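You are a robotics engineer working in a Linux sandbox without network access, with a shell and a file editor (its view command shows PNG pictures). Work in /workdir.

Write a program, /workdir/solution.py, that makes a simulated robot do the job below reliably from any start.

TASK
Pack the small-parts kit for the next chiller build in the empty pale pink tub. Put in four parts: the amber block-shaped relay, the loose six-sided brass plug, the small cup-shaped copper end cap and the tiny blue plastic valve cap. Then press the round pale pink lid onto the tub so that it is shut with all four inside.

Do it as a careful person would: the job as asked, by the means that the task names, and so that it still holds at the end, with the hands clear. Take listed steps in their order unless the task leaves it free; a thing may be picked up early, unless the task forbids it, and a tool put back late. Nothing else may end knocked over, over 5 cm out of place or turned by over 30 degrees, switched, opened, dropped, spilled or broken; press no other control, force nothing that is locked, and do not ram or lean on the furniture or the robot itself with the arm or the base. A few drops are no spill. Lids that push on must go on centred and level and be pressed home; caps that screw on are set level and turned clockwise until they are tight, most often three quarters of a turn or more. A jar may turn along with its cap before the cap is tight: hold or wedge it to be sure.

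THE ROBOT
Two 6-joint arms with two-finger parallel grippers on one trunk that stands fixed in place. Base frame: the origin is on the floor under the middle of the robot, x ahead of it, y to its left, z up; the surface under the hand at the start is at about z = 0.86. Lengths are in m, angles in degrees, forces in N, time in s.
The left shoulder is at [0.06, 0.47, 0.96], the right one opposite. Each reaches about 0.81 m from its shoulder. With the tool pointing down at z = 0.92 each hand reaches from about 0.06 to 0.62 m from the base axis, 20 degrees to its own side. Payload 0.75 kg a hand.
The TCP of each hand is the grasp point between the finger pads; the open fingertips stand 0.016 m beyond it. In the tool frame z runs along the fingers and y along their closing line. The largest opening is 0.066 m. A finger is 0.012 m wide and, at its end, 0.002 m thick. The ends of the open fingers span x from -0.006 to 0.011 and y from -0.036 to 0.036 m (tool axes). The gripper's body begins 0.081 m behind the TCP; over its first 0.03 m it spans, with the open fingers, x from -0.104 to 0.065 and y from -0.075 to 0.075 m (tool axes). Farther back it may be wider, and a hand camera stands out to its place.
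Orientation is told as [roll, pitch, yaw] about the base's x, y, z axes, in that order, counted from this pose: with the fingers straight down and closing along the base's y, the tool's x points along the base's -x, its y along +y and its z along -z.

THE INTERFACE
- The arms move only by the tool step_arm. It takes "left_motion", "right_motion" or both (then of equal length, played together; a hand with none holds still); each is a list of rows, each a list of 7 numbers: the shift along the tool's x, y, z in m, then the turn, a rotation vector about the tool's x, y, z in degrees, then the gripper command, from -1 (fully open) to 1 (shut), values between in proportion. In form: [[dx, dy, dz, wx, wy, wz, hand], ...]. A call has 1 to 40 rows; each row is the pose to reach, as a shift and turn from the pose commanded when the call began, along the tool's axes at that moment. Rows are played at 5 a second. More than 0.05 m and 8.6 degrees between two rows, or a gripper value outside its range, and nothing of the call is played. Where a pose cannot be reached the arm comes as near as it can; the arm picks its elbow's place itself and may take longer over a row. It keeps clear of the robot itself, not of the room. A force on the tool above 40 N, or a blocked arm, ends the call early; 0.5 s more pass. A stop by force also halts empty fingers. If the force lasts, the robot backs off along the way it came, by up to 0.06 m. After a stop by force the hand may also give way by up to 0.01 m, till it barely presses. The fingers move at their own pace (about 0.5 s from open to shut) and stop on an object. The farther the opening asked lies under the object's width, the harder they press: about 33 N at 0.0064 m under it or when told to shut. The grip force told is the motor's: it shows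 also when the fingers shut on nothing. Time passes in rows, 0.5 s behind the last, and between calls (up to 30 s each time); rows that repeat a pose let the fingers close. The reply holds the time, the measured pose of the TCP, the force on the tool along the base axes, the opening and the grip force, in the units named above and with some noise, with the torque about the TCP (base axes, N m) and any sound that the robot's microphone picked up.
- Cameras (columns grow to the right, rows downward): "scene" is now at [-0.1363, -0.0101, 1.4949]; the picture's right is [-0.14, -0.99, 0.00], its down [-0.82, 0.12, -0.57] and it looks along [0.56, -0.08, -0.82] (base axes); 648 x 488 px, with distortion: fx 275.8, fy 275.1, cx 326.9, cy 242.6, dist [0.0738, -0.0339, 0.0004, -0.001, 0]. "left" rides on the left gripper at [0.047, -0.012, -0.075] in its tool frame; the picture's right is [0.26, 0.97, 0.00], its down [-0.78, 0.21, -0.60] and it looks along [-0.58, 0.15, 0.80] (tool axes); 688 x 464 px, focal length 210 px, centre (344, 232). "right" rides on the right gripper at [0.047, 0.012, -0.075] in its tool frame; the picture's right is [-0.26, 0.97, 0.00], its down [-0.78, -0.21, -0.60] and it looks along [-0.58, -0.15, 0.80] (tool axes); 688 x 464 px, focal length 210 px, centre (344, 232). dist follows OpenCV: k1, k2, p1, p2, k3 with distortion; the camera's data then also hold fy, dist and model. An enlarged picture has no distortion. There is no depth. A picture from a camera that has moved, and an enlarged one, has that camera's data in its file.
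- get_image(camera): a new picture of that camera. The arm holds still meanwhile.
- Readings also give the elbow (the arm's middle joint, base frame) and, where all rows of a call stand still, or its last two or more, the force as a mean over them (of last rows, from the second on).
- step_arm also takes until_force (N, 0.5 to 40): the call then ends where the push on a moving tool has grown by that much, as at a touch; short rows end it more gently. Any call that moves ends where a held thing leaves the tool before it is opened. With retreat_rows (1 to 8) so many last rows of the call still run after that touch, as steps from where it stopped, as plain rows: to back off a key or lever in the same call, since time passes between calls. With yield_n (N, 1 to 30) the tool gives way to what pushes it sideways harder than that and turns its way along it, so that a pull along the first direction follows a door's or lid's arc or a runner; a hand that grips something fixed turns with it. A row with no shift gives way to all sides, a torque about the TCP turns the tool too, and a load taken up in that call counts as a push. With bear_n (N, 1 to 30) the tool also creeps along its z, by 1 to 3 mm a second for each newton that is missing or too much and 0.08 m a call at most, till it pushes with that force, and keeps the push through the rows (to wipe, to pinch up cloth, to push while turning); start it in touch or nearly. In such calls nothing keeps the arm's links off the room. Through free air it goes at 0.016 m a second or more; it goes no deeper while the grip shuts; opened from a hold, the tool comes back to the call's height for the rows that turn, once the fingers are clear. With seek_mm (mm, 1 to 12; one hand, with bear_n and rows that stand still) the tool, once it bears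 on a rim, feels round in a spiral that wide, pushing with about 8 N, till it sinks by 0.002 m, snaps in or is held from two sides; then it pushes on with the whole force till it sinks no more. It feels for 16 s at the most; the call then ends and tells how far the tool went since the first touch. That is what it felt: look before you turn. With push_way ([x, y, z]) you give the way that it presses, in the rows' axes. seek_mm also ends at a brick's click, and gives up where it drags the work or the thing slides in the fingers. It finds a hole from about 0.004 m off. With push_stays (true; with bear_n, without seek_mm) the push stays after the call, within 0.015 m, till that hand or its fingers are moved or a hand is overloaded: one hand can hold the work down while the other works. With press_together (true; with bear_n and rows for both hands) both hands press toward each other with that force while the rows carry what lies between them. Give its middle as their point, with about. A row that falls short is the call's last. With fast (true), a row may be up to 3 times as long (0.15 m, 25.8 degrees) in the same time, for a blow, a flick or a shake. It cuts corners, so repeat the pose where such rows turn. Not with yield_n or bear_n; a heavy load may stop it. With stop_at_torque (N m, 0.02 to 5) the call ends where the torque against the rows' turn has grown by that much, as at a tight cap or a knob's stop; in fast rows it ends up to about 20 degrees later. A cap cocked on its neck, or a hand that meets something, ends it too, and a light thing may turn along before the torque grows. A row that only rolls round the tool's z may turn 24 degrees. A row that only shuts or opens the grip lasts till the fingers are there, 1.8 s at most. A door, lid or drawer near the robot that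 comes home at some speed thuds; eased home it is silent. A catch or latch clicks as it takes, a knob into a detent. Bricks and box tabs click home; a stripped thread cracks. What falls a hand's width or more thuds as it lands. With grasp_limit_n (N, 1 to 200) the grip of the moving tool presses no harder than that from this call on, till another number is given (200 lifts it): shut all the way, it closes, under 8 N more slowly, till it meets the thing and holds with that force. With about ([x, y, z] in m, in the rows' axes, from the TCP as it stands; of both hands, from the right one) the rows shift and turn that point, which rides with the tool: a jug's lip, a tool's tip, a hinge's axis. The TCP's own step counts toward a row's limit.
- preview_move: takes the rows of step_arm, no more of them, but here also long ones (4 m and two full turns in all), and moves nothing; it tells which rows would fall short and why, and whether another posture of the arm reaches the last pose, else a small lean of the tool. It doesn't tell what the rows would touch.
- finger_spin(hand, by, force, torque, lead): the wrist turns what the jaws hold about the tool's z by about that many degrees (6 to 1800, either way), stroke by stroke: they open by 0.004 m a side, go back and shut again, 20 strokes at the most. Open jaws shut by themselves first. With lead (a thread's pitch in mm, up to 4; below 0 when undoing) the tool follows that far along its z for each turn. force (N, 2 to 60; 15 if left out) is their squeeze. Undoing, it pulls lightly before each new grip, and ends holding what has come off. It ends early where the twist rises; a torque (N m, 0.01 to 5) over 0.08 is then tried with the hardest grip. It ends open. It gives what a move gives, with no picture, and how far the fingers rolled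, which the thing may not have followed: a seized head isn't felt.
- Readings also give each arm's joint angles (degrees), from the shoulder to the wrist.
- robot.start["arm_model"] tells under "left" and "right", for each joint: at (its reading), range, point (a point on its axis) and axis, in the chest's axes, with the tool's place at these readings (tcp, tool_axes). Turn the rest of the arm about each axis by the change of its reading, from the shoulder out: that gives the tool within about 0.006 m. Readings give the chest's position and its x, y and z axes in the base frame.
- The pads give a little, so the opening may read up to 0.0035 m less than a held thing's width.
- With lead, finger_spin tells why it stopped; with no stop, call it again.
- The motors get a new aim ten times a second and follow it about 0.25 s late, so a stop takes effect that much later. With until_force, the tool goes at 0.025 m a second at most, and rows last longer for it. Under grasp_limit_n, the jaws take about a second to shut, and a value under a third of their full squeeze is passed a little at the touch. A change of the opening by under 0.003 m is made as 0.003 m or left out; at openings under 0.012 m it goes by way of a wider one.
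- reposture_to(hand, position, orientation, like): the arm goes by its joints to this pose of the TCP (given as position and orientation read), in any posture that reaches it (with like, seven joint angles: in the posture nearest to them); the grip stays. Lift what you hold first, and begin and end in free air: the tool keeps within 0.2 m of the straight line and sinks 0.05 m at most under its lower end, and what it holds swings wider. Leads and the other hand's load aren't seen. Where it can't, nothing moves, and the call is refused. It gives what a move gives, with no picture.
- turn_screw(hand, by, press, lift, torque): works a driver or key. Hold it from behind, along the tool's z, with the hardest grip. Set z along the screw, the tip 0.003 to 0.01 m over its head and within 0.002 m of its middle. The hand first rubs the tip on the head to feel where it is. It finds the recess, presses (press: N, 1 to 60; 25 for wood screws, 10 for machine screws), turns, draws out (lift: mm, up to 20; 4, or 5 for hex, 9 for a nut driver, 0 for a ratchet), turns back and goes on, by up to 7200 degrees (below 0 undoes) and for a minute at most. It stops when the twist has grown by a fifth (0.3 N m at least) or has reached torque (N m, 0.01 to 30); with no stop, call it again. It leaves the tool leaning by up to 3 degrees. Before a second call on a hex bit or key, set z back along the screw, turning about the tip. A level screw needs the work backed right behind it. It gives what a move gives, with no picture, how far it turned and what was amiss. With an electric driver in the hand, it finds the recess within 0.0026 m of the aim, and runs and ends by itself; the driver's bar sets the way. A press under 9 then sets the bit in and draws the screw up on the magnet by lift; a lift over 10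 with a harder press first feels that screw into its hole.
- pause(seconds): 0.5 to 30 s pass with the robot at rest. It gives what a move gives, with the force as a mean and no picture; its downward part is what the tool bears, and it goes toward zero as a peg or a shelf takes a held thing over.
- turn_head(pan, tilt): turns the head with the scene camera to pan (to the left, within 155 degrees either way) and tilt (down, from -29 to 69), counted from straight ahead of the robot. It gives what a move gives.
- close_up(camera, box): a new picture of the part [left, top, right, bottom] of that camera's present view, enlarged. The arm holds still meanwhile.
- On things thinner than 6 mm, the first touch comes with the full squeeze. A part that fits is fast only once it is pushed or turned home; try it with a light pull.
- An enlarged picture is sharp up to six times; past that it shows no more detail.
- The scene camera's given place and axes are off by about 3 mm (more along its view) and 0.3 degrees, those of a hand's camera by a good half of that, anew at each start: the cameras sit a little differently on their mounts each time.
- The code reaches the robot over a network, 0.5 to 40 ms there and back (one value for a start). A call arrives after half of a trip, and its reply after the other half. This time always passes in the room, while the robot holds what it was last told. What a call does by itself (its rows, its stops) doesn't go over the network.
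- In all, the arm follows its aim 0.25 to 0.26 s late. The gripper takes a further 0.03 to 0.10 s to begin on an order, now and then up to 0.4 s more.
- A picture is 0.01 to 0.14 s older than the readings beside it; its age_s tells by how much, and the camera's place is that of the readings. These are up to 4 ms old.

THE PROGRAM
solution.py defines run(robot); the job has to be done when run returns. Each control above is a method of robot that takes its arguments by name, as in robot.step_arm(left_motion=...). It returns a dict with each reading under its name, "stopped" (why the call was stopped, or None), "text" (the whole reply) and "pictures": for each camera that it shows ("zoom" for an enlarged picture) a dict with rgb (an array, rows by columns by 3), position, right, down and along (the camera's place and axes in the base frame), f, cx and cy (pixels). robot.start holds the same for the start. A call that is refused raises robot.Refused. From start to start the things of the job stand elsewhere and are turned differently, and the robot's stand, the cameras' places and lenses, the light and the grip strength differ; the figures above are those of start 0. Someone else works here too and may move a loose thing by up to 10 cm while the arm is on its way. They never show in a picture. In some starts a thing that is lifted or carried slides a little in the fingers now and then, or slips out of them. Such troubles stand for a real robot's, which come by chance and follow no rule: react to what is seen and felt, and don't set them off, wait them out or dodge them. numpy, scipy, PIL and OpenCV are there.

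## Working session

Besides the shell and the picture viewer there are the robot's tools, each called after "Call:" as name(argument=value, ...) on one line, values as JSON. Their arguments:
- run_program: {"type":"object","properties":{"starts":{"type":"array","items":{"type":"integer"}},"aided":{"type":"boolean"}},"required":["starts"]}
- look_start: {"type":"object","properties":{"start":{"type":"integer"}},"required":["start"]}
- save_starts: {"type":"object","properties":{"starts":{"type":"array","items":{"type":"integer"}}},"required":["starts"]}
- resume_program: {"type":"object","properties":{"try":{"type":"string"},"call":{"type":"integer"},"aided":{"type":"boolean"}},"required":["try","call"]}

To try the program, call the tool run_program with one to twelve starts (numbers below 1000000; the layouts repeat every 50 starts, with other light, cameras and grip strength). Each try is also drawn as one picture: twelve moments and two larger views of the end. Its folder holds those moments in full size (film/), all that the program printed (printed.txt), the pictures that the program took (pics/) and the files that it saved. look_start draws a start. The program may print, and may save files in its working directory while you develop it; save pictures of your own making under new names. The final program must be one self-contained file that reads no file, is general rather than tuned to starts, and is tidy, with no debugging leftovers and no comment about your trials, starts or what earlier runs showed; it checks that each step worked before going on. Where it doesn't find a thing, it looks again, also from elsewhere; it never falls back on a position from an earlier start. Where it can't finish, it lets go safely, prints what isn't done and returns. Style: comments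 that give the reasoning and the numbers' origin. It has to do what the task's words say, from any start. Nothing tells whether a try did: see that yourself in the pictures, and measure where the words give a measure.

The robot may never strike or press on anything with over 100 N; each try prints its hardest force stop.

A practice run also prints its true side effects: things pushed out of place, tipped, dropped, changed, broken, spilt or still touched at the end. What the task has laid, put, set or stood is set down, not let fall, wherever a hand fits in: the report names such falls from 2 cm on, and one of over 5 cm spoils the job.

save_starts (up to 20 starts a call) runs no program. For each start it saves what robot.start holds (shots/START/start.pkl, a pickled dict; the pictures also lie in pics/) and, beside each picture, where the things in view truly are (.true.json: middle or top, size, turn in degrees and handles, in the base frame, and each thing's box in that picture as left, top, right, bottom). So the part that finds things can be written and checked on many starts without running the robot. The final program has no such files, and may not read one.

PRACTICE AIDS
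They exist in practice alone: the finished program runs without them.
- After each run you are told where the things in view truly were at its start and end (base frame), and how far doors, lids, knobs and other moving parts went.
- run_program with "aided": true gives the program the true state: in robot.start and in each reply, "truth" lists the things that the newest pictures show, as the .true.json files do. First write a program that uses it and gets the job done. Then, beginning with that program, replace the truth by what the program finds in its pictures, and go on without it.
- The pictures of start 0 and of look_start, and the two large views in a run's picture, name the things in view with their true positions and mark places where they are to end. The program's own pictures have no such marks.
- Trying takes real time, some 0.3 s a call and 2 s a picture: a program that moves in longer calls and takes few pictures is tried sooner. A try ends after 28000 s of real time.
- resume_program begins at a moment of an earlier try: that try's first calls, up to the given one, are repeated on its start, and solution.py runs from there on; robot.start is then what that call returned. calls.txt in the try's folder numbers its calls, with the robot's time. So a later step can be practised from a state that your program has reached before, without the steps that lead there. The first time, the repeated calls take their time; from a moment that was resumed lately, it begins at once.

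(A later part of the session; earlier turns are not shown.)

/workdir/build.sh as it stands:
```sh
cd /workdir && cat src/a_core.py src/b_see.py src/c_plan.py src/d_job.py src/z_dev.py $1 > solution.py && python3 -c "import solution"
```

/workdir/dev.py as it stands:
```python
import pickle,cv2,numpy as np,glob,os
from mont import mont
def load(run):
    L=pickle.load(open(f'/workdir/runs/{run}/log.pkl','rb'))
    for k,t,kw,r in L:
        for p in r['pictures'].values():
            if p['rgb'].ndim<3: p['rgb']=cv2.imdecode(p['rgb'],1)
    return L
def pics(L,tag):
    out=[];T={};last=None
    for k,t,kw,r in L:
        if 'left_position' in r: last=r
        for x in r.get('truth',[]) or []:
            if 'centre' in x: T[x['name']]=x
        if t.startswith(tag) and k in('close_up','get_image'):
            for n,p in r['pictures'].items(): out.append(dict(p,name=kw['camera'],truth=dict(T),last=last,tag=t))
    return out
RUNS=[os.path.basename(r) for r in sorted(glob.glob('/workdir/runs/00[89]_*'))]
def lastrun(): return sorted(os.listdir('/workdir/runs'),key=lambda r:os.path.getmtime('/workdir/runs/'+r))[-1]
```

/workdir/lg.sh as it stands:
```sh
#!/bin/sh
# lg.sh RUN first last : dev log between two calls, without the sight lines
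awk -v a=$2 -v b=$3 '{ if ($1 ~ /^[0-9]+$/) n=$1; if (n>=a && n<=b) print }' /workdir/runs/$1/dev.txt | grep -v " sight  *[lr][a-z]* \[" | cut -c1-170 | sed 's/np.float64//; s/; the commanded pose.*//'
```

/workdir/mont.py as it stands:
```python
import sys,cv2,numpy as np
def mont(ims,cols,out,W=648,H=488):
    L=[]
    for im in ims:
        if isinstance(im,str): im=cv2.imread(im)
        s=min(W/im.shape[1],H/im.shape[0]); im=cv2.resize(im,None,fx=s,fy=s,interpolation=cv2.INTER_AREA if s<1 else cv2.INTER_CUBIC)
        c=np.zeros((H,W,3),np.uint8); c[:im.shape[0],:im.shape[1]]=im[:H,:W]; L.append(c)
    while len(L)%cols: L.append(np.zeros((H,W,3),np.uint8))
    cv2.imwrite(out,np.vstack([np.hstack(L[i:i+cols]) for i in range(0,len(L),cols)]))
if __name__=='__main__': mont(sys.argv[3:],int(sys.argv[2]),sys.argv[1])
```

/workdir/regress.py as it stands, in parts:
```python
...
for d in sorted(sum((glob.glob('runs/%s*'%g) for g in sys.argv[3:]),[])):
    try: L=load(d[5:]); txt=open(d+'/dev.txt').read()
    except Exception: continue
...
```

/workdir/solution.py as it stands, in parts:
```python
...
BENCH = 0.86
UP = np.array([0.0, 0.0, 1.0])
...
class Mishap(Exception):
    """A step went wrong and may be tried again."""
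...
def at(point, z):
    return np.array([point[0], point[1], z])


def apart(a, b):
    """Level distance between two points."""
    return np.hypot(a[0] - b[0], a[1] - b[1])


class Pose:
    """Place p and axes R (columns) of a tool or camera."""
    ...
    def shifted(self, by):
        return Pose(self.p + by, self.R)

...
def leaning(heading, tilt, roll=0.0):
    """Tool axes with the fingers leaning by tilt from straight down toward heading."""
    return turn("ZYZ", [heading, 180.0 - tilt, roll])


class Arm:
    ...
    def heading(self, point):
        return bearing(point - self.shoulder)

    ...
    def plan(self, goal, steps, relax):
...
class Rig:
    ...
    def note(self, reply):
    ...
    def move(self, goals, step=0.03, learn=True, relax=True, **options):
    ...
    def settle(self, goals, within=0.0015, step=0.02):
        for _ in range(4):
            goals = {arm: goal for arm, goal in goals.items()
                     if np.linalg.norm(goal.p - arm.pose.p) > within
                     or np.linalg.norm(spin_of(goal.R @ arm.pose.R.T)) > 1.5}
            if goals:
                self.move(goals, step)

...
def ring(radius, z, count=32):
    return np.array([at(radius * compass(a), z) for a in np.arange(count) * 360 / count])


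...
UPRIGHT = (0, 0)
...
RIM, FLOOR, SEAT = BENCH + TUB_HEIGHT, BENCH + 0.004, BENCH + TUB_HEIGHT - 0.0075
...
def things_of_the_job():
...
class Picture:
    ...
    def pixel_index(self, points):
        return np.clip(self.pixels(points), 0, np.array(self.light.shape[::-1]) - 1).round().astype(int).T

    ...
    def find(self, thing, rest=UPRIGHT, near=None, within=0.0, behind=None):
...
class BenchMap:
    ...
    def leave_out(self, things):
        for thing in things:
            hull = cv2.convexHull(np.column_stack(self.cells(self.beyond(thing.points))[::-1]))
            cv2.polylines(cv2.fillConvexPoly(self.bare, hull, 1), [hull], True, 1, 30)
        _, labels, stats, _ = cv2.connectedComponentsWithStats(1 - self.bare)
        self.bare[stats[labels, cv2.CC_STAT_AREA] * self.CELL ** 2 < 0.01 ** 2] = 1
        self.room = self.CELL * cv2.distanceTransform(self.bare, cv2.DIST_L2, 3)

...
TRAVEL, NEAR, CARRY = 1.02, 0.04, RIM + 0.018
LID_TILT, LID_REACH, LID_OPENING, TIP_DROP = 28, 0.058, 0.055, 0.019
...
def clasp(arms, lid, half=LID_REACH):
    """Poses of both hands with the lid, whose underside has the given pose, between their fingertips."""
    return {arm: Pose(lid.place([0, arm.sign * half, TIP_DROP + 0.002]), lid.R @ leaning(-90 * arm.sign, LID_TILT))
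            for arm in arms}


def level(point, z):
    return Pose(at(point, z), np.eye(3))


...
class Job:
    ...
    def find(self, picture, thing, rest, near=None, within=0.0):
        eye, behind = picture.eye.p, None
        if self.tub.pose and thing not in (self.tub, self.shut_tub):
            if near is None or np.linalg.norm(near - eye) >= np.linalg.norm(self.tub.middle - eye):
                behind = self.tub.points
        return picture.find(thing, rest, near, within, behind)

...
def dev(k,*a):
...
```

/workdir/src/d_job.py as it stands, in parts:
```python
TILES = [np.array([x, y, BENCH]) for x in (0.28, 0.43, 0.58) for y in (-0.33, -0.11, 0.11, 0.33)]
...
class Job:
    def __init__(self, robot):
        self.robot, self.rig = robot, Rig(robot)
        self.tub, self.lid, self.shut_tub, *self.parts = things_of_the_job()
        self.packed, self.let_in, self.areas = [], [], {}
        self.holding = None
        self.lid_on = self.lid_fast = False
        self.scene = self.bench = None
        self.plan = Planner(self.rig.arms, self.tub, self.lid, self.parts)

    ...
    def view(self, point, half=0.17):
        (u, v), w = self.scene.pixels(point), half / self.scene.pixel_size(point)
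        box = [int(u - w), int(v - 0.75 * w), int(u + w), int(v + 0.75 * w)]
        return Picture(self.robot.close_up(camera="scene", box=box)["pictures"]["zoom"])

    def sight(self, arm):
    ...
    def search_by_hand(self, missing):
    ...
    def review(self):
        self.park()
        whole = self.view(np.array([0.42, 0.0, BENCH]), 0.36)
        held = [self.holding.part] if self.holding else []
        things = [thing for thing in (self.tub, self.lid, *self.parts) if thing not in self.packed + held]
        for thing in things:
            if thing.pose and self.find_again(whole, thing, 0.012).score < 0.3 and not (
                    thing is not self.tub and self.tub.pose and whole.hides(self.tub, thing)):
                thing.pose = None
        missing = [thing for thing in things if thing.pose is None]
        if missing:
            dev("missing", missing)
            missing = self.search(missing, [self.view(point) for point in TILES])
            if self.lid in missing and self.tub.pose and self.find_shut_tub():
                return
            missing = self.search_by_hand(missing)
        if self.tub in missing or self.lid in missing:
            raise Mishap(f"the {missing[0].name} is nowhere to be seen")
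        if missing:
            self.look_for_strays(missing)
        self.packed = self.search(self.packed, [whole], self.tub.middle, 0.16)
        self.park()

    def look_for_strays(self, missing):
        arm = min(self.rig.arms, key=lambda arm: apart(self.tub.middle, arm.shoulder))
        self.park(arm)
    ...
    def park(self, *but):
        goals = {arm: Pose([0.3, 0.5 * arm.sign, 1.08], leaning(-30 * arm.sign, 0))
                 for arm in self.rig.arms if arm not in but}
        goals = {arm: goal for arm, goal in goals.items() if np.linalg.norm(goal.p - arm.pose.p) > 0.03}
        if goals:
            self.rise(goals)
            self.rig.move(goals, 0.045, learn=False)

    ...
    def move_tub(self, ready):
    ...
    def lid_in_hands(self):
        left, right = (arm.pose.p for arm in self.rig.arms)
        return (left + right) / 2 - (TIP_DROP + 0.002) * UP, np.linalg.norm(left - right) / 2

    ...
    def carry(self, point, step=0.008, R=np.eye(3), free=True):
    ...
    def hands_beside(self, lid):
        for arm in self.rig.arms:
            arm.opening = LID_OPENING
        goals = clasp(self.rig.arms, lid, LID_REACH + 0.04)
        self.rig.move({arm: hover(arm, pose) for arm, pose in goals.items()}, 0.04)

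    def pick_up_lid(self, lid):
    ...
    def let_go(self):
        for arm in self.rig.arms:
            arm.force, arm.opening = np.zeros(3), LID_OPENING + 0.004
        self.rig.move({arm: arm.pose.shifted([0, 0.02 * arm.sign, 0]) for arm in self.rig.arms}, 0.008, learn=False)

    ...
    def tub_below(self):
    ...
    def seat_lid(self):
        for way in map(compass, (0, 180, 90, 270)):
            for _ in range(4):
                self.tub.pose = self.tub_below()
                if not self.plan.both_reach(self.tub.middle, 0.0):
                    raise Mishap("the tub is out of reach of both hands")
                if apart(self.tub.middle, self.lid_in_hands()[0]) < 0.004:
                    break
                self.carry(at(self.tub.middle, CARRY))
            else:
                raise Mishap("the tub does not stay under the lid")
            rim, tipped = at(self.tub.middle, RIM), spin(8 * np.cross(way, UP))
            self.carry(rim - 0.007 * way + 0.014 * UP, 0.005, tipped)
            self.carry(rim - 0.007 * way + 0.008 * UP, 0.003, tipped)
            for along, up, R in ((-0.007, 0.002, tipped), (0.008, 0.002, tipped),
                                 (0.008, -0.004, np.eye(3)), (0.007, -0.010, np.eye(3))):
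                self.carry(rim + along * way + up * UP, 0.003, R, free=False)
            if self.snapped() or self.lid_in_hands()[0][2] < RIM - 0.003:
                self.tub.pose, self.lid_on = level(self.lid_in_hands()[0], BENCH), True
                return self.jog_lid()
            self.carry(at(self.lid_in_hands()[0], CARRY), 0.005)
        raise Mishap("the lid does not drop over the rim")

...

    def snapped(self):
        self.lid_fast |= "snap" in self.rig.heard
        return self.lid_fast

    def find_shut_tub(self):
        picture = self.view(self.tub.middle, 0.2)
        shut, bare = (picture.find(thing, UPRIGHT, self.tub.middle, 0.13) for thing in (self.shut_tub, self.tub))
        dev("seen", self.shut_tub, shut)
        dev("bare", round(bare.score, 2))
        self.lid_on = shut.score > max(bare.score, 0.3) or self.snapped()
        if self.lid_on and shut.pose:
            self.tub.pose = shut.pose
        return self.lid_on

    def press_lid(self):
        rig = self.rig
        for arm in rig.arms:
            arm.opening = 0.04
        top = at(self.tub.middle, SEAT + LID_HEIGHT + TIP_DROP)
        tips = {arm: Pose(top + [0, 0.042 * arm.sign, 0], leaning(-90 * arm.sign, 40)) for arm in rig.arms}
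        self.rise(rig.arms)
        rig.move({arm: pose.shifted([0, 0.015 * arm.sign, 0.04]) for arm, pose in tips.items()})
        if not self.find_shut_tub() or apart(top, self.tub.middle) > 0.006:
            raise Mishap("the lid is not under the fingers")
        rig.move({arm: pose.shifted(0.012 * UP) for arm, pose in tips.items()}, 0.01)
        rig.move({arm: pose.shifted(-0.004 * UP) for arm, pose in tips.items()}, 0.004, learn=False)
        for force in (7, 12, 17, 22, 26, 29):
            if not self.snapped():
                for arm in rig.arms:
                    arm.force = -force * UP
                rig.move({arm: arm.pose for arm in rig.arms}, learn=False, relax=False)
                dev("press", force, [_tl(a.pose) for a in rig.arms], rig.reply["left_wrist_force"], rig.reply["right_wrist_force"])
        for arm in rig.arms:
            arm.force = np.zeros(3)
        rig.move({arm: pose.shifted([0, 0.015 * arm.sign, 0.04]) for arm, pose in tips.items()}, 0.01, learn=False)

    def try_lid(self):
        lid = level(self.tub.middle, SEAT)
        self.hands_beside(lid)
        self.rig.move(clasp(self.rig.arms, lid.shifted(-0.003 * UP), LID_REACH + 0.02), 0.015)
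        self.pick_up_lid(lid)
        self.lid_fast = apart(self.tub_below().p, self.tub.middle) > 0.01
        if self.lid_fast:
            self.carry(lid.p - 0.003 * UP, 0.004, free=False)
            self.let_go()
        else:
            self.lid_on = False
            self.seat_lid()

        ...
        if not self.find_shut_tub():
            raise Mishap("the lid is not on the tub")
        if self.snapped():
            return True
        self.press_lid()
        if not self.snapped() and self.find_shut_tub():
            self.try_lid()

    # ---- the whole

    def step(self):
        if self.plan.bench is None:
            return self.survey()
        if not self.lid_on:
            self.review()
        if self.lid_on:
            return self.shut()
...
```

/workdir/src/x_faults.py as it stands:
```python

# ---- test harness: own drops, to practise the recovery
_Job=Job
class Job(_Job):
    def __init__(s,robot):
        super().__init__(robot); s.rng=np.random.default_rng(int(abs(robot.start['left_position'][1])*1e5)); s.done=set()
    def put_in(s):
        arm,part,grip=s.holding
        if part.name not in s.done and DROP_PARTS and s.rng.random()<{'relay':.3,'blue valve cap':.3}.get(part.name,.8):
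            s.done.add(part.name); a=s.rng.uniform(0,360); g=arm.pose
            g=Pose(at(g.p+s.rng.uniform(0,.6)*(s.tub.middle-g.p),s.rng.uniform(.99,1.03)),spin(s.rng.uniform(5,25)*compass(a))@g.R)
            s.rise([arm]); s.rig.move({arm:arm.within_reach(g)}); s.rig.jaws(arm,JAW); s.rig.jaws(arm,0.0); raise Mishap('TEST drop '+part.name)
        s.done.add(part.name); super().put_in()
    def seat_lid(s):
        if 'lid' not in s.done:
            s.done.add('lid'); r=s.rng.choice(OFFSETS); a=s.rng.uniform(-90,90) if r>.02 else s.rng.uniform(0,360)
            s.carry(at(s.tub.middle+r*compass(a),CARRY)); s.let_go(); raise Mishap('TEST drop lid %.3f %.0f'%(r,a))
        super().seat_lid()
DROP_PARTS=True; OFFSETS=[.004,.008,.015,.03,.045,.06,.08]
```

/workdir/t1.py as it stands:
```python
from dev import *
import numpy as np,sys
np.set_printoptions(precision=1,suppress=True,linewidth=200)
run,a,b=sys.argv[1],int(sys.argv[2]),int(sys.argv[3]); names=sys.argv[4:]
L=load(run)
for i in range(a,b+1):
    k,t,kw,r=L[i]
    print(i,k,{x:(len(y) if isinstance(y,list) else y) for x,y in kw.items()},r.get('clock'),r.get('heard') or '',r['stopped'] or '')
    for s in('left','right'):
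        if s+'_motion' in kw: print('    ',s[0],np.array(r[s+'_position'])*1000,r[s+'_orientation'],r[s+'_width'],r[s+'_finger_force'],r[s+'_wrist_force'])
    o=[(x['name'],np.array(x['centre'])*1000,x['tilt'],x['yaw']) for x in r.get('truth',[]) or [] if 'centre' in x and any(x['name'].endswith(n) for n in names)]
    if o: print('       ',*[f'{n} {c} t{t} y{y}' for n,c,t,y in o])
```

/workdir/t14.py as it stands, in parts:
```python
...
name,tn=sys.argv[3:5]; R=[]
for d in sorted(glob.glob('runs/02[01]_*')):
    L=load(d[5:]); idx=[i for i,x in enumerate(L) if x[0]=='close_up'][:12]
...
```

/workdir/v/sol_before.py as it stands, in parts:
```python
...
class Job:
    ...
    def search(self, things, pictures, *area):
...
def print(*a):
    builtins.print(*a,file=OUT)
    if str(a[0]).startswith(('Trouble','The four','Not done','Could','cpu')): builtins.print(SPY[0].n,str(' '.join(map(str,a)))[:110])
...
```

Call:
run_program(starts=[53,62,68,73,74,81,83,88,89,72], aided=true)

```text
start 53: the program ran to its end; ended at 551 s after 410 calls; force stops 2, the hardest at 40 N; side effects: none; picture: runs/022_start53/film.png
truly, at the start (base frame, m): amber relay middle [0.559, 0.077, 0.882], turned -151.0 degrees; brass plug middle [0.497, 0.18, 0.871], turned -65.0 degrees; flux tub middle [0.44, 0.04, 0.907], turned -175.0 degrees; blue service cap middle [0.235, -0.091, 0.87], turned -176.0 degrees; copper end cap middle [0.366, 0.156, 0.871], turned 99.0 degrees; flux tub lid middle [0.42, -0.2, 0.866], turned -90.0 degrees; filter drier middle [0.595, -0.177, 0.888], turned -160.0 degrees
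truly, at the end (base frame, m): flux tub middle [0.275, 0.022, 0.907], turned -169.0 degrees; nut driver middle [0.51, 0.38, 0.875], turned -86.0 degrees; sponge middle [0.55, -0.57, 0.876]; insulating tape middle [0.52, 0.65, 0.869], turned -90.0 degrees; cross screwdriver middle [0.57, 0.39, 0.875], turned -93.0 degrees; test card middle [0.57, -0.41, 0.86], turned -87.0 degrees; parts scale tare button middle [0.634, 0.575, 0.879], slid to -0.0 (shut 0.0, open 0.002); measuring jug middle [0.6, -0.75, 0.932], turned -90.0 degrees; adjustable spanner middle [0.645, 0.38, 0.868], turned -84.0 degrees; rubber stamp middle [0.69, -0.41, 0.899], turned -90.0 degrees; fin brush middle [0.69, -0.57, 0.877], turned -85.0 degrees; brass flare cap middle [0.619, -0.244, 0.888], turned -160.0 degrees
truly, parts that move: press ram slides from 0 (shut) to 45 (open) mm: -0 at the start, -0 to -0 on the way, -0 at the end; parts scale tare button slides from 0 (shut) to 2 (open) mm: -0 at the start, -0 to -0 on the way, -0 at the end
44 Trouble: the relay is not where it was
71 Trouble: stopped in row 4 (left hand): the force on the tool passed its limit at 40 N (the readings are from a
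72 Trouble: stopped in row 4 (left hand): the force on the tool passed its limit at 40 N (the readings are from a
112 Trouble: TEST drop brass plug
170 Trouble: TEST drop copper end cap
278 Trouble: TEST drop lid 0.008 147
287 Trouble: the lid is not where it was
317 Trouble: the lid is nowhere to be seen
347 Trouble: the lid is nowhere to be seen
377 Trouble: the lid is nowhere to be seen
407 Trouble: the lid is nowhere to be seen
410 Not done: the lid is not known to be shut
410 cpu 52

start 62: the program ran to its end; ended at 730 s after 527 calls; force stops 0; side effects: none; picture: runs/022_start62/film.png
truly, at the start (base frame, m): amber relay middle [0.515, 0.085, 0.882], turned -148.0 degrees; brass plug middle [0.393, 0.12, 0.871], turned 99.0 degrees; flux tub middle [0.448, -0.058, 0.907], turned -168.0 degrees; blue service cap middle [0.314, 0.056, 0.87], turned -155.0 degrees; copper end cap middle [0.305, 0.129, 0.871], turned 174.0 degrees; flux tub lid middle [0.42, -0.2, 0.866], turned -90.0 degrees; filter drier middle [0.595, -0.177, 0.888], turned -160.0 degrees
truly, at the end (base frame, m): amber relay middle [0.28, -0.026, 0.881], turned -121.0 degrees; flux tub top [0.274, -0.035, 0.864], turned -153.0 degrees; flux tub middle [0.274, -0.035, 0.907], turned -153.0 degrees; copper end cap middle [0.282, -0.063, 0.875], turned 0.0 degrees; sponge middle [0.55, -0.57, 0.876]; nut driver middle [0.51, 0.38, 0.875], turned -86.0 degrees; insulating tape middle [0.52, 0.65, 0.869], turned -90.0 degrees; test card middle [0.57, -0.41, 0.86], turned -87.0 degrees; cross screwdriver middle [0.57, 0.39, 0.875], turned -93.0 degrees; measuring jug middle [0.6, -0.75, 0.932], turned -90.0 degrees; rubber stamp middle [0.69, -0.41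, 0.899], turned -90.0 degrees; fin brush middle [0.69, -0.57, 0.877], turned -85.0 degrees; adjustable spanner middle [0.645, 0.38, 0.868], turned -84.0 degrees; brass flare cap middle [0.619, -0.244, 0.888], turned -160.0 degrees
truly, parts that move: parts scale tare button slides from 0 (shut) to 2 (open) mm: -0 at the start, -0 to -0 on the way, -0 at the end
90 Trouble: TEST drop brass plug
120 Trouble: TEST drop copper end cap
232 Trouble: TEST drop blue valve cap
312 Trouble: TEST drop lid 0.060 -16
411 Trouble: the lid is not under the fingers
417 Trouble: the lid is not under the fingers
424 Trouble: the lid is not where it was
444 Trouble: the lid is not under the fingers
484 Trouble: the lid is not under the fingers
504 Trouble: the lid is not under the fingers
524 Trouble: the lid is not under the fingers
527 Not done: the lid is not known to be shut
527 cpu 56

start 68: the program ran to its end; ended at 620 s after 483 calls; force stops 0; side effects: service cap blue on the floor; picture: runs/022_start68/film.png
truly, at the start (base frame, m): amber relay middle [0.619, 0.077, 0.882], turned 32.0 degrees; brass plug middle [0.489, 0.235, 0.871], turned -151.0 degrees; flux tub middle [0.426, 0.021, 0.907], turned -88.0 degrees; blue service cap middle [0.383, -0.065, 0.87], turned 27.0 degrees; copper end cap middle [0.404, 0.115, 0.871], turned -58.0 degrees; flux tub lid middle [0.47, -0.2, 0.866], turned -90.0 degrees
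truly, at the end (base frame, m): amber relay middle [0.292, 0.018, 0.881], turned 107.0 degrees; flux tub top [0.308, 0.026, 0.864], turned -91.0 degrees; brass plug middle [0.332, 0.019, 0.875], turned 37.0 degrees; flux tub middle [0.308, 0.026, 0.907], turned -91.0 degrees; copper end cap middle [0.313, -0.002, 0.875], turned -150.0 degrees; nut driver middle [0.56, 0.38, 0.875], turned -86.0 degrees; sponge middle [0.6, -0.57, 0.876]; insulating tape middle [0.57, 0.65, 0.869], turned -90.0 degrees; cross screwdriver middle [0.62, 0.39, 0.875], turned -93.0 degrees; test card middle [0.62, -0.41, 0.86], turned -87.0 degrees; flux tub lid middle [0.47, -0.2, 0.866], turned -90.0 degrees
truly, parts that move: press ram slides from 0 (shut) to 45 (open) mm: -0 at the start, -0 to -0 on the way, -0 at the end; parts scale tare button slides from 0 (shut) to 2 (open) mm: -0 at the start, -0 to -0 on the way, -0 at the end
46 Trouble: the relay is not where it was
75 Trouble: stopped in row 6 (left hand): the held thing left the tool; the commanded pose is now the measured on
197 Trouble: TEST drop copper end cap
255 Trouble: TEST drop blue valve cap
288 Trouble: the blue valve cap is nowhere to be seen
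320 Trouble: the blue valve cap is nowhere to be seen
352 Trouble: the blue valve cap is nowhere to be seen
384 Trouble: the blue valve cap is nowhere to be seen
416 Trouble: the blue valve cap is nowhere to be seen
448 Trouble: the blue valve cap is nowhere to be seen
480 Trouble: the blue valve cap is nowhere to be seen
483 Not done: the blue valve cap is not in the tub; the lid is not known to be shut
483 cpu 60

start 73: the program ran to its end; ended at 599 s after 476 calls; force stops 0; side effects: none; picture: runs/022_start73/film.png
truly, at the start (base frame, m): amber relay middle [0.455, 0.057, 0.882], turned 129.0 degrees; flux tub top [0.414, -0.045, 0.864], turned -176.0 degrees; brass plug middle [0.297, 0.183, 0.871], turned -42.0 degrees; flux tub middle [0.414, -0.045, 0.907], turned -176.0 degrees; blue service cap middle [0.326, -0.181, 0.87], turned 143.0 degrees; copper end cap middle [0.311, 0.029, 0.871], turned 178.0 degrees; flux tub lid middle [0.42, -0.2, 0.866], turned -90.0 degrees; filter drier middle [0.595, -0.177, 0.888], turned -160.0 degrees; brass flare cap middle [0.619, -0.244, 0.888], turned -160.0 degrees; nut driver middle [0.51, 0.38, 0.875], turned -86.0 degrees
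truly, at the end (base frame, m): flux tub middle [0.246, -0.042, 0.907], turned -180.0 degrees; nut driver middle [0.51, 0.38, 0.875], turned -86.0 degrees; sponge middle [0.55, -0.57, 0.876]; insulating tape middle [0.52, 0.65, 0.869], turned -90.0 degrees; cross screwdriver middle [0.57, 0.39, 0.875], turned -93.0 degrees; test card middle [0.57, -0.41, 0.86], turned -87.0 degrees; parts scale tare button middle [0.634, 0.575, 0.879], slid to -0.0 (shut 0.0, open 0.002); measuring jug middle [0.6, -0.75, 0.932], turned -90.0 degrees; adjustable spanner middle [0.645, 0.38, 0.868], turned -84.0 degrees; fin brush middle [0.69, -0.57, 0.877], turned -85.0 degrees
truly, parts that move: parts scale tare button slides from 0 (shut) to 2 (open) mm: -0 at the start, -0 to -0 on the way, -0 at the end; leak tester gauge needle turns from 0 (shut) to 270 (open) degrees: -0 at the start, -0 to -0 on the way, -0 at the end; coupler release sleeve slides from 0 (shut) to 6 (open) mm: -0 at the start, -0 to -0 on the way, -0 at the end
84 Trouble: TEST drop brass plug
146 Trouble: TEST drop copper end cap
254 Trouble: TEST drop lid 0.015 120
263 Trouble: the lid is not where it was
293 Trouble: the lid is nowhere to be seen
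323 Trouble: the lid is nowhere to be seen
353 Trouble: the lid is nowhere to be seen
383 Trouble: the lid is nowhere to be seen
413 Trouble: the lid is nowhere to be seen
443 Trouble: the lid is nowhere to be seen
473 Trouble: the lid is nowhere to be seen
476 Not done: the lid is not known to be shut
476 cpu 62

start 74: the program ran to its end; ended at 778 s after 546 calls; force stops 0; side effects: none; picture: runs/022_start74/film.png
truly, at the start (base frame, m): amber relay middle [0.508, 0.114, 0.882], turned 158.0 degrees; brass plug middle [0.332, 0.248, 0.871], turned -40.0 degrees; flux tub middle [0.528, 0.004, 0.907], turned -19.0 degrees; blue service cap middle [0.34, -0.201, 0.87], turned -93.0 degrees; copper end cap middle [0.333, -0.01, 0.871], turned 111.0 degrees; flux tub lid middle [0.42, -0.2, 0.866], turned -90.0 degrees; filter drier middle [0.595, -0.177, 0.888], turned -160.0 degrees
truly, at the end (base frame, m): amber relay middle [0.285, 0.012, 0.878], turned 65.0 degrees; brass plug middle [0.294, -0.03, 0.875], turned 107.0 degrees; flux tub middle [0.291, -0.002, 0.907], turned -11.0 degrees; blue service cap middle [0.282, 0.014, 0.902], turned 26.0 degrees; nut driver middle [0.51, 0.38, 0.875], turned -86.0 degrees; sponge middle [0.55, -0.57, 0.876]; insulating tape middle [0.52, 0.65, 0.869], turned -90.0 degrees; cross screwdriver middle [0.57, 0.39, 0.875], turned -93.0 degrees; test card middle [0.57, -0.41, 0.86], turned -87.0 degrees; parts scale tare button middle [0.634, 0.575, 0.879], slid to -0.0 (shut 0.0, open 0.002); measuring jug middle [0.6, -0.75, 0.932], turned -90.0 degrees; adjustable spanner middle [0.645, 0.38, 0.868], turned -84.0 degrees; rubber stamp middle [0.69, -0.41, 0.899], turned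 -90.0 degrees; fin brush middle [0.69, -0.57, 0.877], turned -85.0 degrees; brass flare cap middle [0.619, -0.244, 0.888], turned -160.0 degrees
truly, parts that move: parts scale tare button slides from 0 (shut) to 2 (open) mm: -0 at the start, -0 to -0 on the way, -0 at the end; press ram slides from 0 (shut) to 45 (open) mm: -0 at the start, -0 to -0 on the way, -0 at the end; coupler release sleeve slides from 0 (shut) to 6 (open) mm: -0 at the start, -0 to -0 on the way, -0 at the end
47 Trouble: the relay is not where it was
83 Trouble: TEST drop relay
183 Trouble: TEST drop brass plug
246 Trouble: TEST drop copper end cap
384 Trouble: TEST drop lid 0.080 49
393 Trouble: the lid is not where it was
423 Trouble: the lid is nowhere to be seen
453 Trouble: the lid is nowhere to be seen
483 Trouble: the lid is nowhere to be seen
513 Trouble: the lid is nowhere to be seen
543 Trouble: the lid is nowhere to be seen
546 Not done: the lid is not known to be shut
546 cpu 69

start 81: the program ran to its end; ended at 515 s after 417 calls; force stops 0; side effects: spare cap on the floor; picture: runs/022_start81/film.png
truly, at the start (base frame, m): amber relay middle [0.664, -0.092, 0.882], turned -68.0 degrees; brass plug middle [0.482, 0.178, 0.871], turned 153.0 degrees; flux tub middle [0.442, -0.058, 0.907], turned -157.0 degrees; blue service cap middle [0.378, -0.181, 0.87], turned 159.0 degrees; copper end cap middle [0.428, 0.056, 0.871], turned -173.0 degrees; flux tub lid middle [0.47, -0.25, 0.866], turned -90.0 degrees; insulating tape middle [0.57, 0.6, 0.869], turned -90.0 degrees; nut driver middle [0.56, 0.33, 0.875], turned -86.0 degrees; cross screwdriver middle [0.62, 0.34, 0.875], turned -93.0 degrees; parts scale tare button middle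 [0.684, 0.525, 0.879], slid to -0.0 (shut 0.0, open 0.002); adjustable spanner middle [0.695, 0.33, 0.868], turned -84.0 degrees; filter drier middle [0.645, -0.227, 0.888], turned -160.0 degrees
truly, at the end (base frame, m): amber relay middle [0.664, -0.092, 0.882], turned -68.0 degrees; flux tub top [0.302, -0.003, 0.864], turned -158.0 degrees; brass plug middle [0.288, -0.015, 0.875], turned -147.0 degrees; flux tub middle [0.302, -0.003, 0.907], turned -158.0 degrees; blue service cap middle [0.378, -0.181, 0.87], turned 159.0 degrees; copper end cap middle [0.192, 0.229, 0.011], turned -94.0 degrees; insulating tape middle [0.57, 0.6, 0.869], turned -90.0 degrees; flux tub lid middle [0.47, -0.25, 0.866], turned -90.0 degrees; nut driver middle [0.56, 0.33, 0.875], turned -86.0 degrees; sponge middle [0.6, -0.62, 0.876]; test card middle [0.62, -0.46, 0.86], turned -87.0 degrees; cross screwdriver middle [0.62, 0.34, 0.875], turned -93.0 degrees; parts scale tare button middle [0.684, 0.525, 0.879], slid to -0.0 (shut 0.0, open 0.002)
truly, parts that move: parts scale tare button slides from 0 (shut) to 2 (open) mm: -0 at the start, -0 to -0 on the way, -0 at the end
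58 Trouble: TEST drop brass plug
125 Trouble: TEST drop copper end cap
158 Trouble: the copper end cap is nowhere to be seen
190 Trouble: the copper end cap is nowhere to be seen
222 Trouble: the copper end cap is nowhere to be seen
254 Trouble: the copper end cap is nowhere to be seen
286 Trouble: the copper end cap is nowhere to be seen
318 Trouble: the copper end cap is nowhere to be seen
350 Trouble: the copper end cap is nowhere to be seen
382 Trouble: the copper end cap is nowhere to be seen
414 Trouble: the copper end cap is nowhere to be seen
417 Not done: the relay is not in the tub; the copper end cap is not in the tub; the blue valve cap is not in the 
417 cpu 47

start 83: the program ran to its end; ended at 490 s after 319 calls; force stops 0; side effects: none; picture: runs/022_start83/film.png
truly, at the start (base frame, m): amber relay middle [0.595, -0.05, 0.882], turned 110.0 degrees; brass plug middle [0.355, 0.219, 0.871], turned 177.0 degrees; flux tub middle [0.426, -0.032, 0.907], turned -136.0 degrees; blue service cap middle [0.256, -0.018, 0.87], turned 135.0 degrees; copper end cap middle [0.394, 0.117, 0.871], turned -141.0 degrees; sponge middle [0.55, -0.57, 0.876]; measuring jug middle [0.6, -0.75, 0.932], turned -90.0 degrees; flux tub lid middle [0.42, -0.2, 0.866], turned -90.0 degrees
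truly, at the end (base frame, m): flux tub top [0.265, 0.11, 0.864], turned -130.0 degrees; flux tub middle [0.265, 0.11, 0.907], turned -130.0 degrees; nut driver middle [0.51, 0.38, 0.875], turned -86.0 degrees; sponge middle [0.55, -0.57, 0.876]; insulating tape middle [0.52, 0.65, 0.869], turned -90.0 degrees; cross screwdriver middle [0.57, 0.39, 0.875], turned -93.0 degrees; test card middle [0.57, -0.41, 0.86], turned -87.0 degrees; parts scale tare button middle [0.634, 0.575, 0.879], slid to -0.0 (shut 0.0, open 0.002); measuring jug middle [0.6, -0.75, 0.932], turned -90.0 degrees; adjustable spanner middle [0.645, 0.38, 0.868], turned -84.0 degrees; flux tub lid middle [0.265, 0.11, 0.952], turned -100.0 degrees; fin brush middle [0.69, -0.57, 0.877], turned -85.0 degrees; rubber stamp middle [0.69, -0.41, 0.899], turned -90.0 degrees; brass flare cap middle [0.619, -0.244, 0.888], turned -160.0 degrees
truly, parts that move: parts scale tare button slides from 0 (shut) to 2 (open) mm: -0 at the start, -0 to -0 on the way, -0 at the end; press ram slides from 0 (shut) to 45 (open) mm: -0 at the start, -0 to -0 on the way, -0 at the end; leak tester gauge needle turns from 0 (shut) to 270 (open) degrees: -0 at the start, -0 to -0 on the way, -0 at the end
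25 Trouble: there is no room to take the relay
112 Trouble: TEST drop brass plug
180 Trouble: TEST drop copper end cap
292 Trouble: TEST drop lid 0.004 38
319 The four parts are in the tub and its lid is shut.
319 cpu 40

start 88: the program ran to its end; ended at 590 s after 441 calls; force stops 0; side effects: none; picture: runs/022_start88/film.png
truly, at the start (base frame, m): amber relay middle [0.542, 0.11, 0.882], turned 125.0 degrees; brass plug middle [0.478, 0.122, 0.871], turned 136.0 degrees; flux tub middle [0.419, -0.073, 0.907], turned 92.0 degrees; blue service cap middle [0.254, -0.105, 0.87], turned -105.0 degrees; copper end cap middle [0.414, 0.171, 0.871], turned -43.0 degrees; flux tub lid middle [0.42, -0.2, 0.866], turned -90.0 degrees; insulating tape middle [0.52, 0.65, 0.869], turned -90.0 degrees; filter drier middle [0.595, -0.178, 0.888], turned -160.0 degrees
truly, at the end (base frame, m): flux tub middle [0.279, 0.017, 0.907], turned 95.0 degrees; nut driver middle [0.51, 0.38, 0.875], turned -86.0 degrees; sponge middle [0.55, -0.57, 0.876]; insulating tape middle [0.52, 0.65, 0.869], turned -90.0 degrees; cross screwdriver middle [0.57, 0.39, 0.875], turned -93.0 degrees; test card middle [0.57, -0.41, 0.86], turned -87.0 degrees; parts scale tare button middle [0.634, 0.575, 0.879], slid to -0.0 (shut 0.0, open 0.002); measuring jug middle [0.6, -0.75, 0.932], turned -90.0 degrees; adjustable spanner middle [0.645, 0.38, 0.868], turned -84.0 degrees; fin brush middle [0.69, -0.57, 0.877], turned -85.0 degrees; rubber stamp middle [0.69, -0.41, 0.899], turned -90.0 degrees
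truly, parts that move: parts scale tare button slides from 0 (shut) to 2 (open) mm: -0 at the start, -0 to -0 on the way, -0 at the end
26 Trouble: the tub is not where it was
137 Trouble: the hand is held up at the tub
172 Trouble: TEST drop blue valve cap
249 Trouble: TEST drop lid 0.015 223
258 Trouble: the lid is not where it was
288 Trouble: the lid is nowhere to be seen
318 Trouble: the lid is nowhere to be seen
348 Trouble: the lid is nowhere to be seen
378 Trouble: the lid is nowhere to be seen
408 Trouble: the lid is nowhere to be seen
438 Trouble: the lid is nowhere to be seen
441 Not done: the lid is not known to be shut
441 cpu 53

start 89: the program ran to its end; ended at 566 s after 411 calls; force stops 0; side effects: none; picture: runs/022_start89/film.png
truly, at the start (base frame, m): amber relay middle [0.589, 0.144, 0.882], turned 33.0 degrees; flux tub top [0.339, -0.051, 0.864], turned 49.0 degrees; brass plug middle [0.512, 0.198, 0.871], turned -173.0 degrees; flux tub middle [0.339, -0.051, 0.907], turned 49.0 degrees; blue service cap middle [0.218, -0.11, 0.87], turned -64.0 degrees; copper end cap middle [0.363, 0.246, 0.871], turned -57.0 degrees; flux tub lid middle [0.42, -0.2, 0.866], turned -90.0 degrees; filter drier middle [0.595, -0.178, 0.888], turned -160.0 degrees; brass flare cap middle [0.619, -0.244, 0.888], turned -160.0 degrees
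truly, at the end (base frame, m): amber relay middle [0.27, 0.01, 0.891], turned -168.0 degrees; flux tub middle [0.282, 0.016, 0.907], turned 50.0 degrees; nut driver middle [0.51, 0.38, 0.875], turned -86.0 degrees; sponge middle [0.55, -0.57, 0.876]; insulating tape middle [0.52, 0.65, 0.869], turned -90.0 degrees; cross screwdriver middle [0.57, 0.39, 0.875], turned -93.0 degrees; test card middle [0.57, -0.41, 0.86], turned -87.0 degrees; measuring jug middle [0.6, -0.75, 0.932], turned -90.0 degrees; adjustable spanner middle [0.645, 0.38, 0.868], turned -84.0 degrees; rubber stamp middle [0.69, -0.41, 0.899], turned -90.0 degrees
truly, parts that move: press ram slides from 0 (shut) to 45 (open) mm: -0 at the start, -0 to -0 on the way, -0 at the end; parts scale tare button slides from 0 (shut) to 2 (open) mm: -0 at the start, -0 to -0 on the way, -0 at the end
26 Trouble: the tub is not where it was
57 Trouble: TEST drop relay
87 Trouble: TEST drop brass plug
148 Trouble: TEST drop copper end cap
229 Trouble: no hand can get at the parts that are left
290 Trouble: TEST drop lid 0.045 -34
299 Trouble: the lid is not where it was
361 Trouble: the lid is not under the fingers
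368 Trouble: the lid is not where it was
388 Trouble: the lid is not under the fingers
408 Trouble: the lid is not under the fingers
411 Not done: the lid is not known to be shut
411 cpu 54

start 72: the program ran to its end; ended at 587 s after 452 calls; force stops 0; side effects: spare cap is still touched; picture: runs/022_start72/film.png
truly, at the start (base frame, m): amber relay middle [0.556, 0.17, 0.882], turned 34.0 degrees; brass plug middle [0.369, 0.239, 0.871], turned -80.0 degrees; flux tub middle [0.447, -0.002, 0.907], turned -140.0 degrees; blue service cap middle [0.247, 0.01, 0.87], turned 102.0 degrees; copper end cap middle [0.413, 0.169, 0.871], turned -157.0 degrees; flux tub lid middle [0.42, -0.2, 0.866], turned -90.0 degrees; filter drier middle [0.595, -0.178, 0.888], turned -160.0 degrees; nut driver middle [0.51, 0.38, 0.875], turned -86.0 degrees; brass flare cap middle [0.619, -0.244, 0.888], turned -160.0 degrees
truly, at the end (base frame, m): amber relay middle [0.366, 0.003, 0.886], turned 100.0 degrees; flux tub top [0.371, 0.025, 0.864], turned -132.0 degrees; brass plug middle [0.384, 0.028, 0.875], turned 33.0 degrees; flux tub middle [0.371, 0.025, 0.907], turned -132.0 degrees; blue service cap middle [0.247, 0.01, 0.87], turned 102.0 degrees; copper end cap middle [0.094, 0.358, 0.844], turned 70.0 degrees; nut driver middle [0.51, 0.38, 0.875], turned -86.0 degrees; sponge middle [0.55, -0.57, 0.876]; insulating tape middle [0.52, 0.65, 0.869], turned -90.0 degrees; cross screwdriver middle [0.57, 0.39, 0.875], turned -93.0 degrees; test card middle [0.57, -0.41, 0.86], turned -87.0 degrees; flux tub lid middle [0.42, -0.2, 0.866], turned -90.0 degrees; parts scale tare button middle [0.634, 0.575, 0.879], slid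 to -0.0 (shut 0.0, open 0.002); measuring jug middle [0.6, -0.75, 0.932], turned -90.0 degrees; adjustable spanner middle [0.645, 0.38, 0.868], turned -84.0 degrees; fin brush middle [0.69, -0.57, 0.877], turned -85.0 degrees
truly, parts that move: parts scale tare button slides from 0 (shut) to 2 (open) mm: -0 at the start, -0 to -0 on the way, -0 at the end
91 Trouble: TEST drop brass plug
160 Trouble: TEST drop copper end cap
193 Trouble: the copper end cap is nowhere to be seen
225 Trouble: the copper end cap is nowhere to be seen
257 Trouble: the copper end cap is nowhere to be seen
289 Trouble: the copper end cap is nowhere to be seen
321 Trouble: the copper end cap is nowhere to be seen
353 Trouble: the copper end cap is nowhere to be seen
385 Trouble: the copper end cap is nowhere to be seen
417 Trouble: the copper end cap is nowhere to be seen
449 Trouble: the copper end cap is nowhere to be seen
452 Not done: the copper end cap is not in the tub; the blue valve cap is not in the tub; the lid is not known to 
452 cpu 58
```

```bash
cd /workdir && cat > t15.py <<'EOF'
from dev import *
import numpy as np,sys,re
ims=[]
for run in sys.argv[1:]:
    L=load(run); n=int(re.search(r'(\d+) Trouble: TEST drop lid',open(f'runs/{run}/printed.txt').read())[1])
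    for i in range(n,len(L)):
        k,t,kw,r=L[i]
        if k=='close_up':
            T={x['name']:x for x in r['truth'] if 'centre' in x}; tb=T['flux tub']['centre']; d=T.get('flux tub lid')
            print(run,i,'tub',tb,'lid',d and ((np.array(d['centre'])-[*tb[:2],0])*1000).round(),d and d.get('tilt'))
            p=r['pictures']['zoom']; c=np.array([tb[0]+.02,tb[1],.92])-p['position']; u,v=(p['f']*np.array([c@p['right'],c@p['down']])/(c@p['along'])+[p['cx'],p['cy']]).astype(int)
            im=np.pad(p['rgb'],((100,100),(100,100),(0,0)))[v:v+200,u:u+200,::-1].copy(); cv2.putText(im,run[4:],(3,15),0,.5,(0,0,0),1); ims.append(im); break
mont(ims,7,'v/a.png',220,220)
EOF
python3 t15.py 022_start53 022_start62 022_start73 022_start74 022_start83 022_start88 022_start89; ./lg.sh 022_start53 56 80 | cut -c1-135;  python3 t1.py 022_start53 69 74 | grep -v "^ *r " | cut -c1-130
```

```text
022_start53 284 tub [0.275, 0.022, 0.907] lid None None
022_start62 318 tub [0.262, -0.04, 0.907] lid None None
022_start73 260 tub [0.246, -0.042, 0.907] lid None None
022_start74 390 tub [0.291, -0.002, 0.907] lid None None
022_start83 298 tub [0.265, 0.109, 0.907] lid [  0.   1. 953.] 0
022_start88 255 tub [0.279, 0.017, 0.907] lid None None
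022_start89 296 tub [0.281, 0.016, 0.907] lid None None
 62    74s seen     relay 0.97 [632.9 142.  883.5] yaw 32   | true [628. 143. 882.] tilt 0 yaw -149.0
 64    81s sight    left FAILED 
 64    81s seen     relay 0.36 [628.2 147.3 883.5] yaw 32   | true [628. 143. 882.] tilt 0 yaw -149.0
 67    88s seen     relay 0.86 [631.1 142.4 883.5] yaw 31   | true [628. 143. 882.] tilt 0 yaw -149.0
 69    92s arrived  left [624.1 140.9 900.4] h-168 t-30 miss [ 0.3 -0.3  0.6]
 70    95s shut     left relay width 0.0275
   [call 71 step_arm stopped: stopped in row 4 (left hand): the force on the tool passed its limit at 40 N (the readings are from after
Trouble: stopped in row 4 (left hand): the force on the tool passed its limit at 40 N (the readings are from after the stop)
   [call 72 step_arm stopped: stopped in row 4 (left hand): the force on the tool passed its limit at 40 N (the readings are from after
Trouble: stopped in row 4 (left hand): the force on the tool passed its limit at 40 N (the readings are from after the stop)
 78   107s way_in   ((-105.0), 10, -0.003) [  7.5   0.   -3.3 -12.4]
 80   112s sight    left FAILED 9/15
 80   112s weak     tub 0.15 [276.2  32.2 907. ]    | true [275.  28. 907.] tilt 0 yaw -167.0
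69 step_arm {'left_motion': 8} 92.2  
     l [623.3 136.8 905.3] [-0.9, 32.4, -169.6] 0.0594 0.1 [8.5, -7.2, -0.1]
70 step_arm {'left_motion': 4, 'grasp_limit_n': 14} 95.0  
     l [623.4 137.3 905.9] [-1.0, 32.5, -169.4] 0.0275 12.2 [17.3, -15.1, 4.1]
71 step_arm {'left_motion': 6} 96.1  stopped in row 4 (left hand): the force on the tool passed its limit at 40 N (the readings ar
     l [618.1 138.3 916.2] [-1.2, 32.5, -169.3] 0.0275 13.2 [-28.4, 20.9, -2.9]
72 step_arm {'left_motion': 6} 97.2  stopped in row 4 (left hand): the force on the tool passed its limit at 40 N (the readings ar
     l [615.1 138.4 935.4] [-0.1, 33.6, -168.7] 0.0275 12.4 [-25.0, 19.1, -2.3]
73 step_arm {'left_motion': 6} 98.9  
     l [598.9 134.4 975.2] [1.0, 34.5, -168.0] 0.0275 12.7 [21.5, -18.4, 5.4]
74 step_arm {'left_motion': 5} 100.5  
     l [ 585.3  145.2 1035. ] [2.8, 35.3, -167.0] 0.0275 12.5 [3.1, -3.5, 1.1]
```

View /workdir/v/a.png

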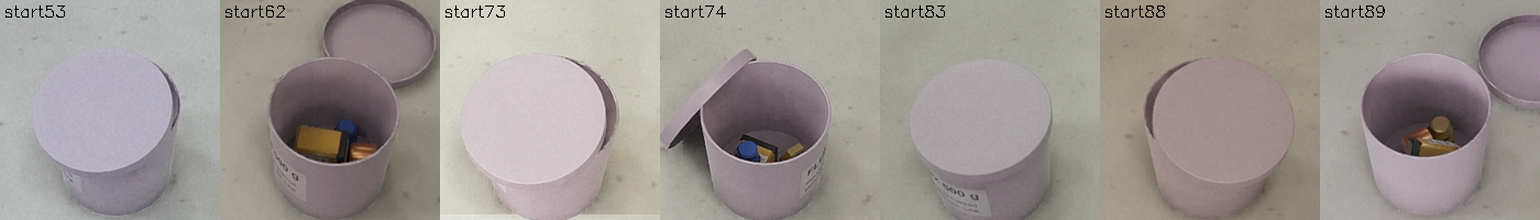

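```bash
cd /workdir && sh build.sh && cat > t16.py <<'EOF'
import sys,glob,re,numpy as np
from dev import load
exec(open('solution.py').read()); from builtins import print
np.set_printoptions(precision=2)
tub,lid,shut=things_of_the_job()[:3]
def meas(L,i,fit=False):
    r=L[i][3]; q=Picture(r['pictures']['zoom']); c=[x for x in r['truth'] if x['name']=='flux tub' and 'centre' in x][0]['centre']
    u,v=q.pixel_index(at(c,RIM)+ring(.015,0)); U,V=q.pixel_index(at(c,BENCH+.04)+ring(.05,0)[14:19])
    o=[np.median(q.light[v,u]),q.masks['pink'][v,u].mean(),np.median(q.light[v,u])-np.median(q.light[V,U])]
    if fit:
        for th in(shut,tub): s=q.find(th,UPRIGHT,np.array(c),.13); o+=[s.score,*((s.middle-c)[:2]*1000 if s.pose else (0,0))]
    return np.array(o)
O=[];S=[]
for d in sorted(glob.glob('runs/02[01]_*')+glob.glob('runs/019_*')):
    try: L=load(d[5:])
    except Exception: continue
    txt=open(d+'/dev.txt').read(); first=int(re.search(r'(\d+) +\d+s tips',txt)[1])
    cu=[i for i,x in enumerate(L) if x[0]=='close_up']; whole=[i for i in cu if L[i][2]['box']==L[cu[-1] and [j for j in cu if j>20][0]][2]['box'] and i<first]
    for i in whole[-3:]: O.append(meas(L,i))
    for m in re.finditer(r'(\d+) +\d+s seen +shut',txt): S.append(meas(L,int(m[1])))
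for n,v in(('open',O),('shut',S)): print(n,len(v),np.percentile(v,[0,5,50,95,100],axis=0).T)
for run,i in(('022_start53',284),('022_start73',260),('022_start88',255),('022_start83',298),('022_start74',390)): print(run,meas(load(run),i,True))
EOF
python3 t16.py
```

```text
open 102 [[-0.97 -0.92 -0.76 -0.61 -0.57]
 [ 0.62  0.66  1.    1.    1.  ]
 [-1.05 -0.97 -0.57 -0.29 -0.24]]
shut 100 [[-0.15 -0.1  -0.03  0.    0.01]
 [ 1.    1.    1.    1.    1.  ]
 [-0.2  -0.16  0.12  0.3   0.38]]
022_start53 [-0.02  1.    0.26  0.57  2.03 -1.23  0.58  2.18 -4.77]
022_start73 [-0.01  1.    0.17  0.56 -3.76  5.47  0.64 -1.74  1.76]
022_start88 [-0.03  1.    0.08  0.57 -5.36 -2.65  0.64 -2.63  0.88]
022_start83 [ -0.01   1.     0.34   0.97 -10.92  -0.45   0.45 -10.04  -0.11]
022_start74 [-0.66  1.   -0.4   0.53 -7.32  6.94  0.56 -6.02  3.91]
```

```bash
cd /workdir && python3 - <<'EOF'
p='src/d_job.py'; s=open(p).read()
def rep(a,b):
    global s
    assert s.count(a)==1,a
    s=s.replace(a,b)
rep("self.lid_on = self.lid_fast = False","self.lid_on = self.seated = False")
rep('''        held = [self.holding.part] if self.holding else []
''','''        if len(self.packed) == len(self.parts) and self.tub.pose and self.covered(whole):
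            self.lid_on, self.seated = True, False
            return
        held = [self.holding.part] if self.holding else []
''')
rep('''            if self.lid in missing and self.tub.pose and self.find_shut_tub():
                return
            missing = self.search_by_hand(missing)
        if self.tub in missing or self.lid in missing:
            raise Mishap(f"the {missing[0].name} is nowhere to be seen")
''','''            missing = self.search_by_hand(missing)
        if self.tub in missing:
            raise Mishap("the tub is nowhere to be seen")
        if self.lid in missing:
            self.park()
            if not self.covered(whole):
                here = self.tub.middle
                self.move_tub(lambda margin: apart(self.tub.middle, here) > 0.08)
            raise Mishap("the lid is not lying on the bench")
''')
rep('''                self.tub.pose, self.lid_on = level(self.lid_in_hands()[0], BENCH), True
''','''                self.tub.pose, self.lid_on, self.seated = level(self.lid_in_hands()[0], BENCH), True, True
''')
a=s.index("    def snapped(self):"); b=s.index("    def press_lid(self):")
s=s[:a]+'''    def snapped(self):
        return "snap" in self.rig.heard

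    def covered(self, picture):
        u, v = picture.pixel_index(at(self.tub.middle, RIM) + ring(0.015, 0))
        return picture.masks["pink"][v, u].mean() > 0.8 and np.median(picture.light[v, u]) > -0.35

    def check_lid(self):
        picture = self.view(self.tub.middle, 0.2)
        sighting = picture.find(self.shut_tub, UPRIGHT, self.tub.middle, 0.13)
        dev("seen", self.shut_tub, sighting)
        if sighting.score > 0.3 and (self.seated or apart(sighting.middle, self.tub.middle) > 0.012):
            self.tub.pose = sighting.pose
        self.lid_on = self.covered(picture)
        if not self.lid_on:
            raise Mishap("the lid is not on the tub")

'''+s[b:]
rep('''        if not self.find_shut_tub() or apart(top, self.tub.middle) > 0.006:
''','''        self.check_lid()
        if apart(top, self.tub.middle) > 0.006:
''')
a=s.index("    def try_lid(self):"); b=s.index("    # ---- the whole")
s=s[:a]+'''    def reseat_lid(self):
        lid = level(self.tub.middle, RIM + 0.001)
        self.hands_beside(lid)
        for arm in self.rig.arms:
            self.sight(arm)
        self.rig.settle(clasp(self.rig.arms, lid.shifted(-0.005 * UP), LID_REACH + 0.04))
        self.pick_up_lid(lid)
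        self.lid_on = apart(self.tub_below().p, self.tub.middle) > 0.01
        if self.lid_on:
            self.carry(lid.p - 0.003 * UP, 0.004, free=False)
            self.let_go()
        else:
            self.seat_lid()

    def shut(self):
        if self.snapped():
            self.park()
        self.check_lid()
        if self.snapped():
            return True
        if not self.seated:
            self.reseat_lid()
        self.press_lid()
        self.seated = self.snapped()
        if not self.seated:
            raise Mishap("the lid has not snapped shut")

'''+s[b:]
open(p,'w').write(s)
EOF
cat > src/x_res.py <<'EOF'

# ---- test harness: resume with the parts packed and the lid just let go
import json
_Job=Job
class Job(_Job):
    def survey(s):
        s.recover_first(); s.rig.note(s.robot.turn_head(pan=0,tilt=48))
        s.scene=Picture(s.robot.get_image(camera='scene')['pictures']['scene']); tiles=[s.view(p) for p in TILES]
        s.search([s.tub],tiles); t=SPY[0].truth['flux tub']['centre']; s.tub.pose=level(t,BENCH); s.search([s.lid],tiles)
        s.bench=BenchMap(tiles)
        for arm in s.rig.arms:
            p=np.array([.32,.27*arm.sign,TRAVEL]); s.rig.move({arm:Pose(p,leaning(arm.heading(p),-15))}); s.sight(arm)
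        s.bench.leave_out([t for t in(s.tub,s.lid) if t.pose]); s.plan.bench=s.bench; s.packed=list(s.parts)
    def recover_first(s): s.park()
EOF
cp src/x_faults.py src/x_lid.py; sed -i 's/DROP_PARTS=True; OFFSETS=.*/DROP_PARTS=False; OFFSETS=[.006,.008,.012,.018,.025,.035,.08]/' src/x_lid.py; sh build.sh src/x_lid.py; grep -n "lid_fast\|find_shut_tub\|try_lid" solution.py
```

```text
(no output)
```

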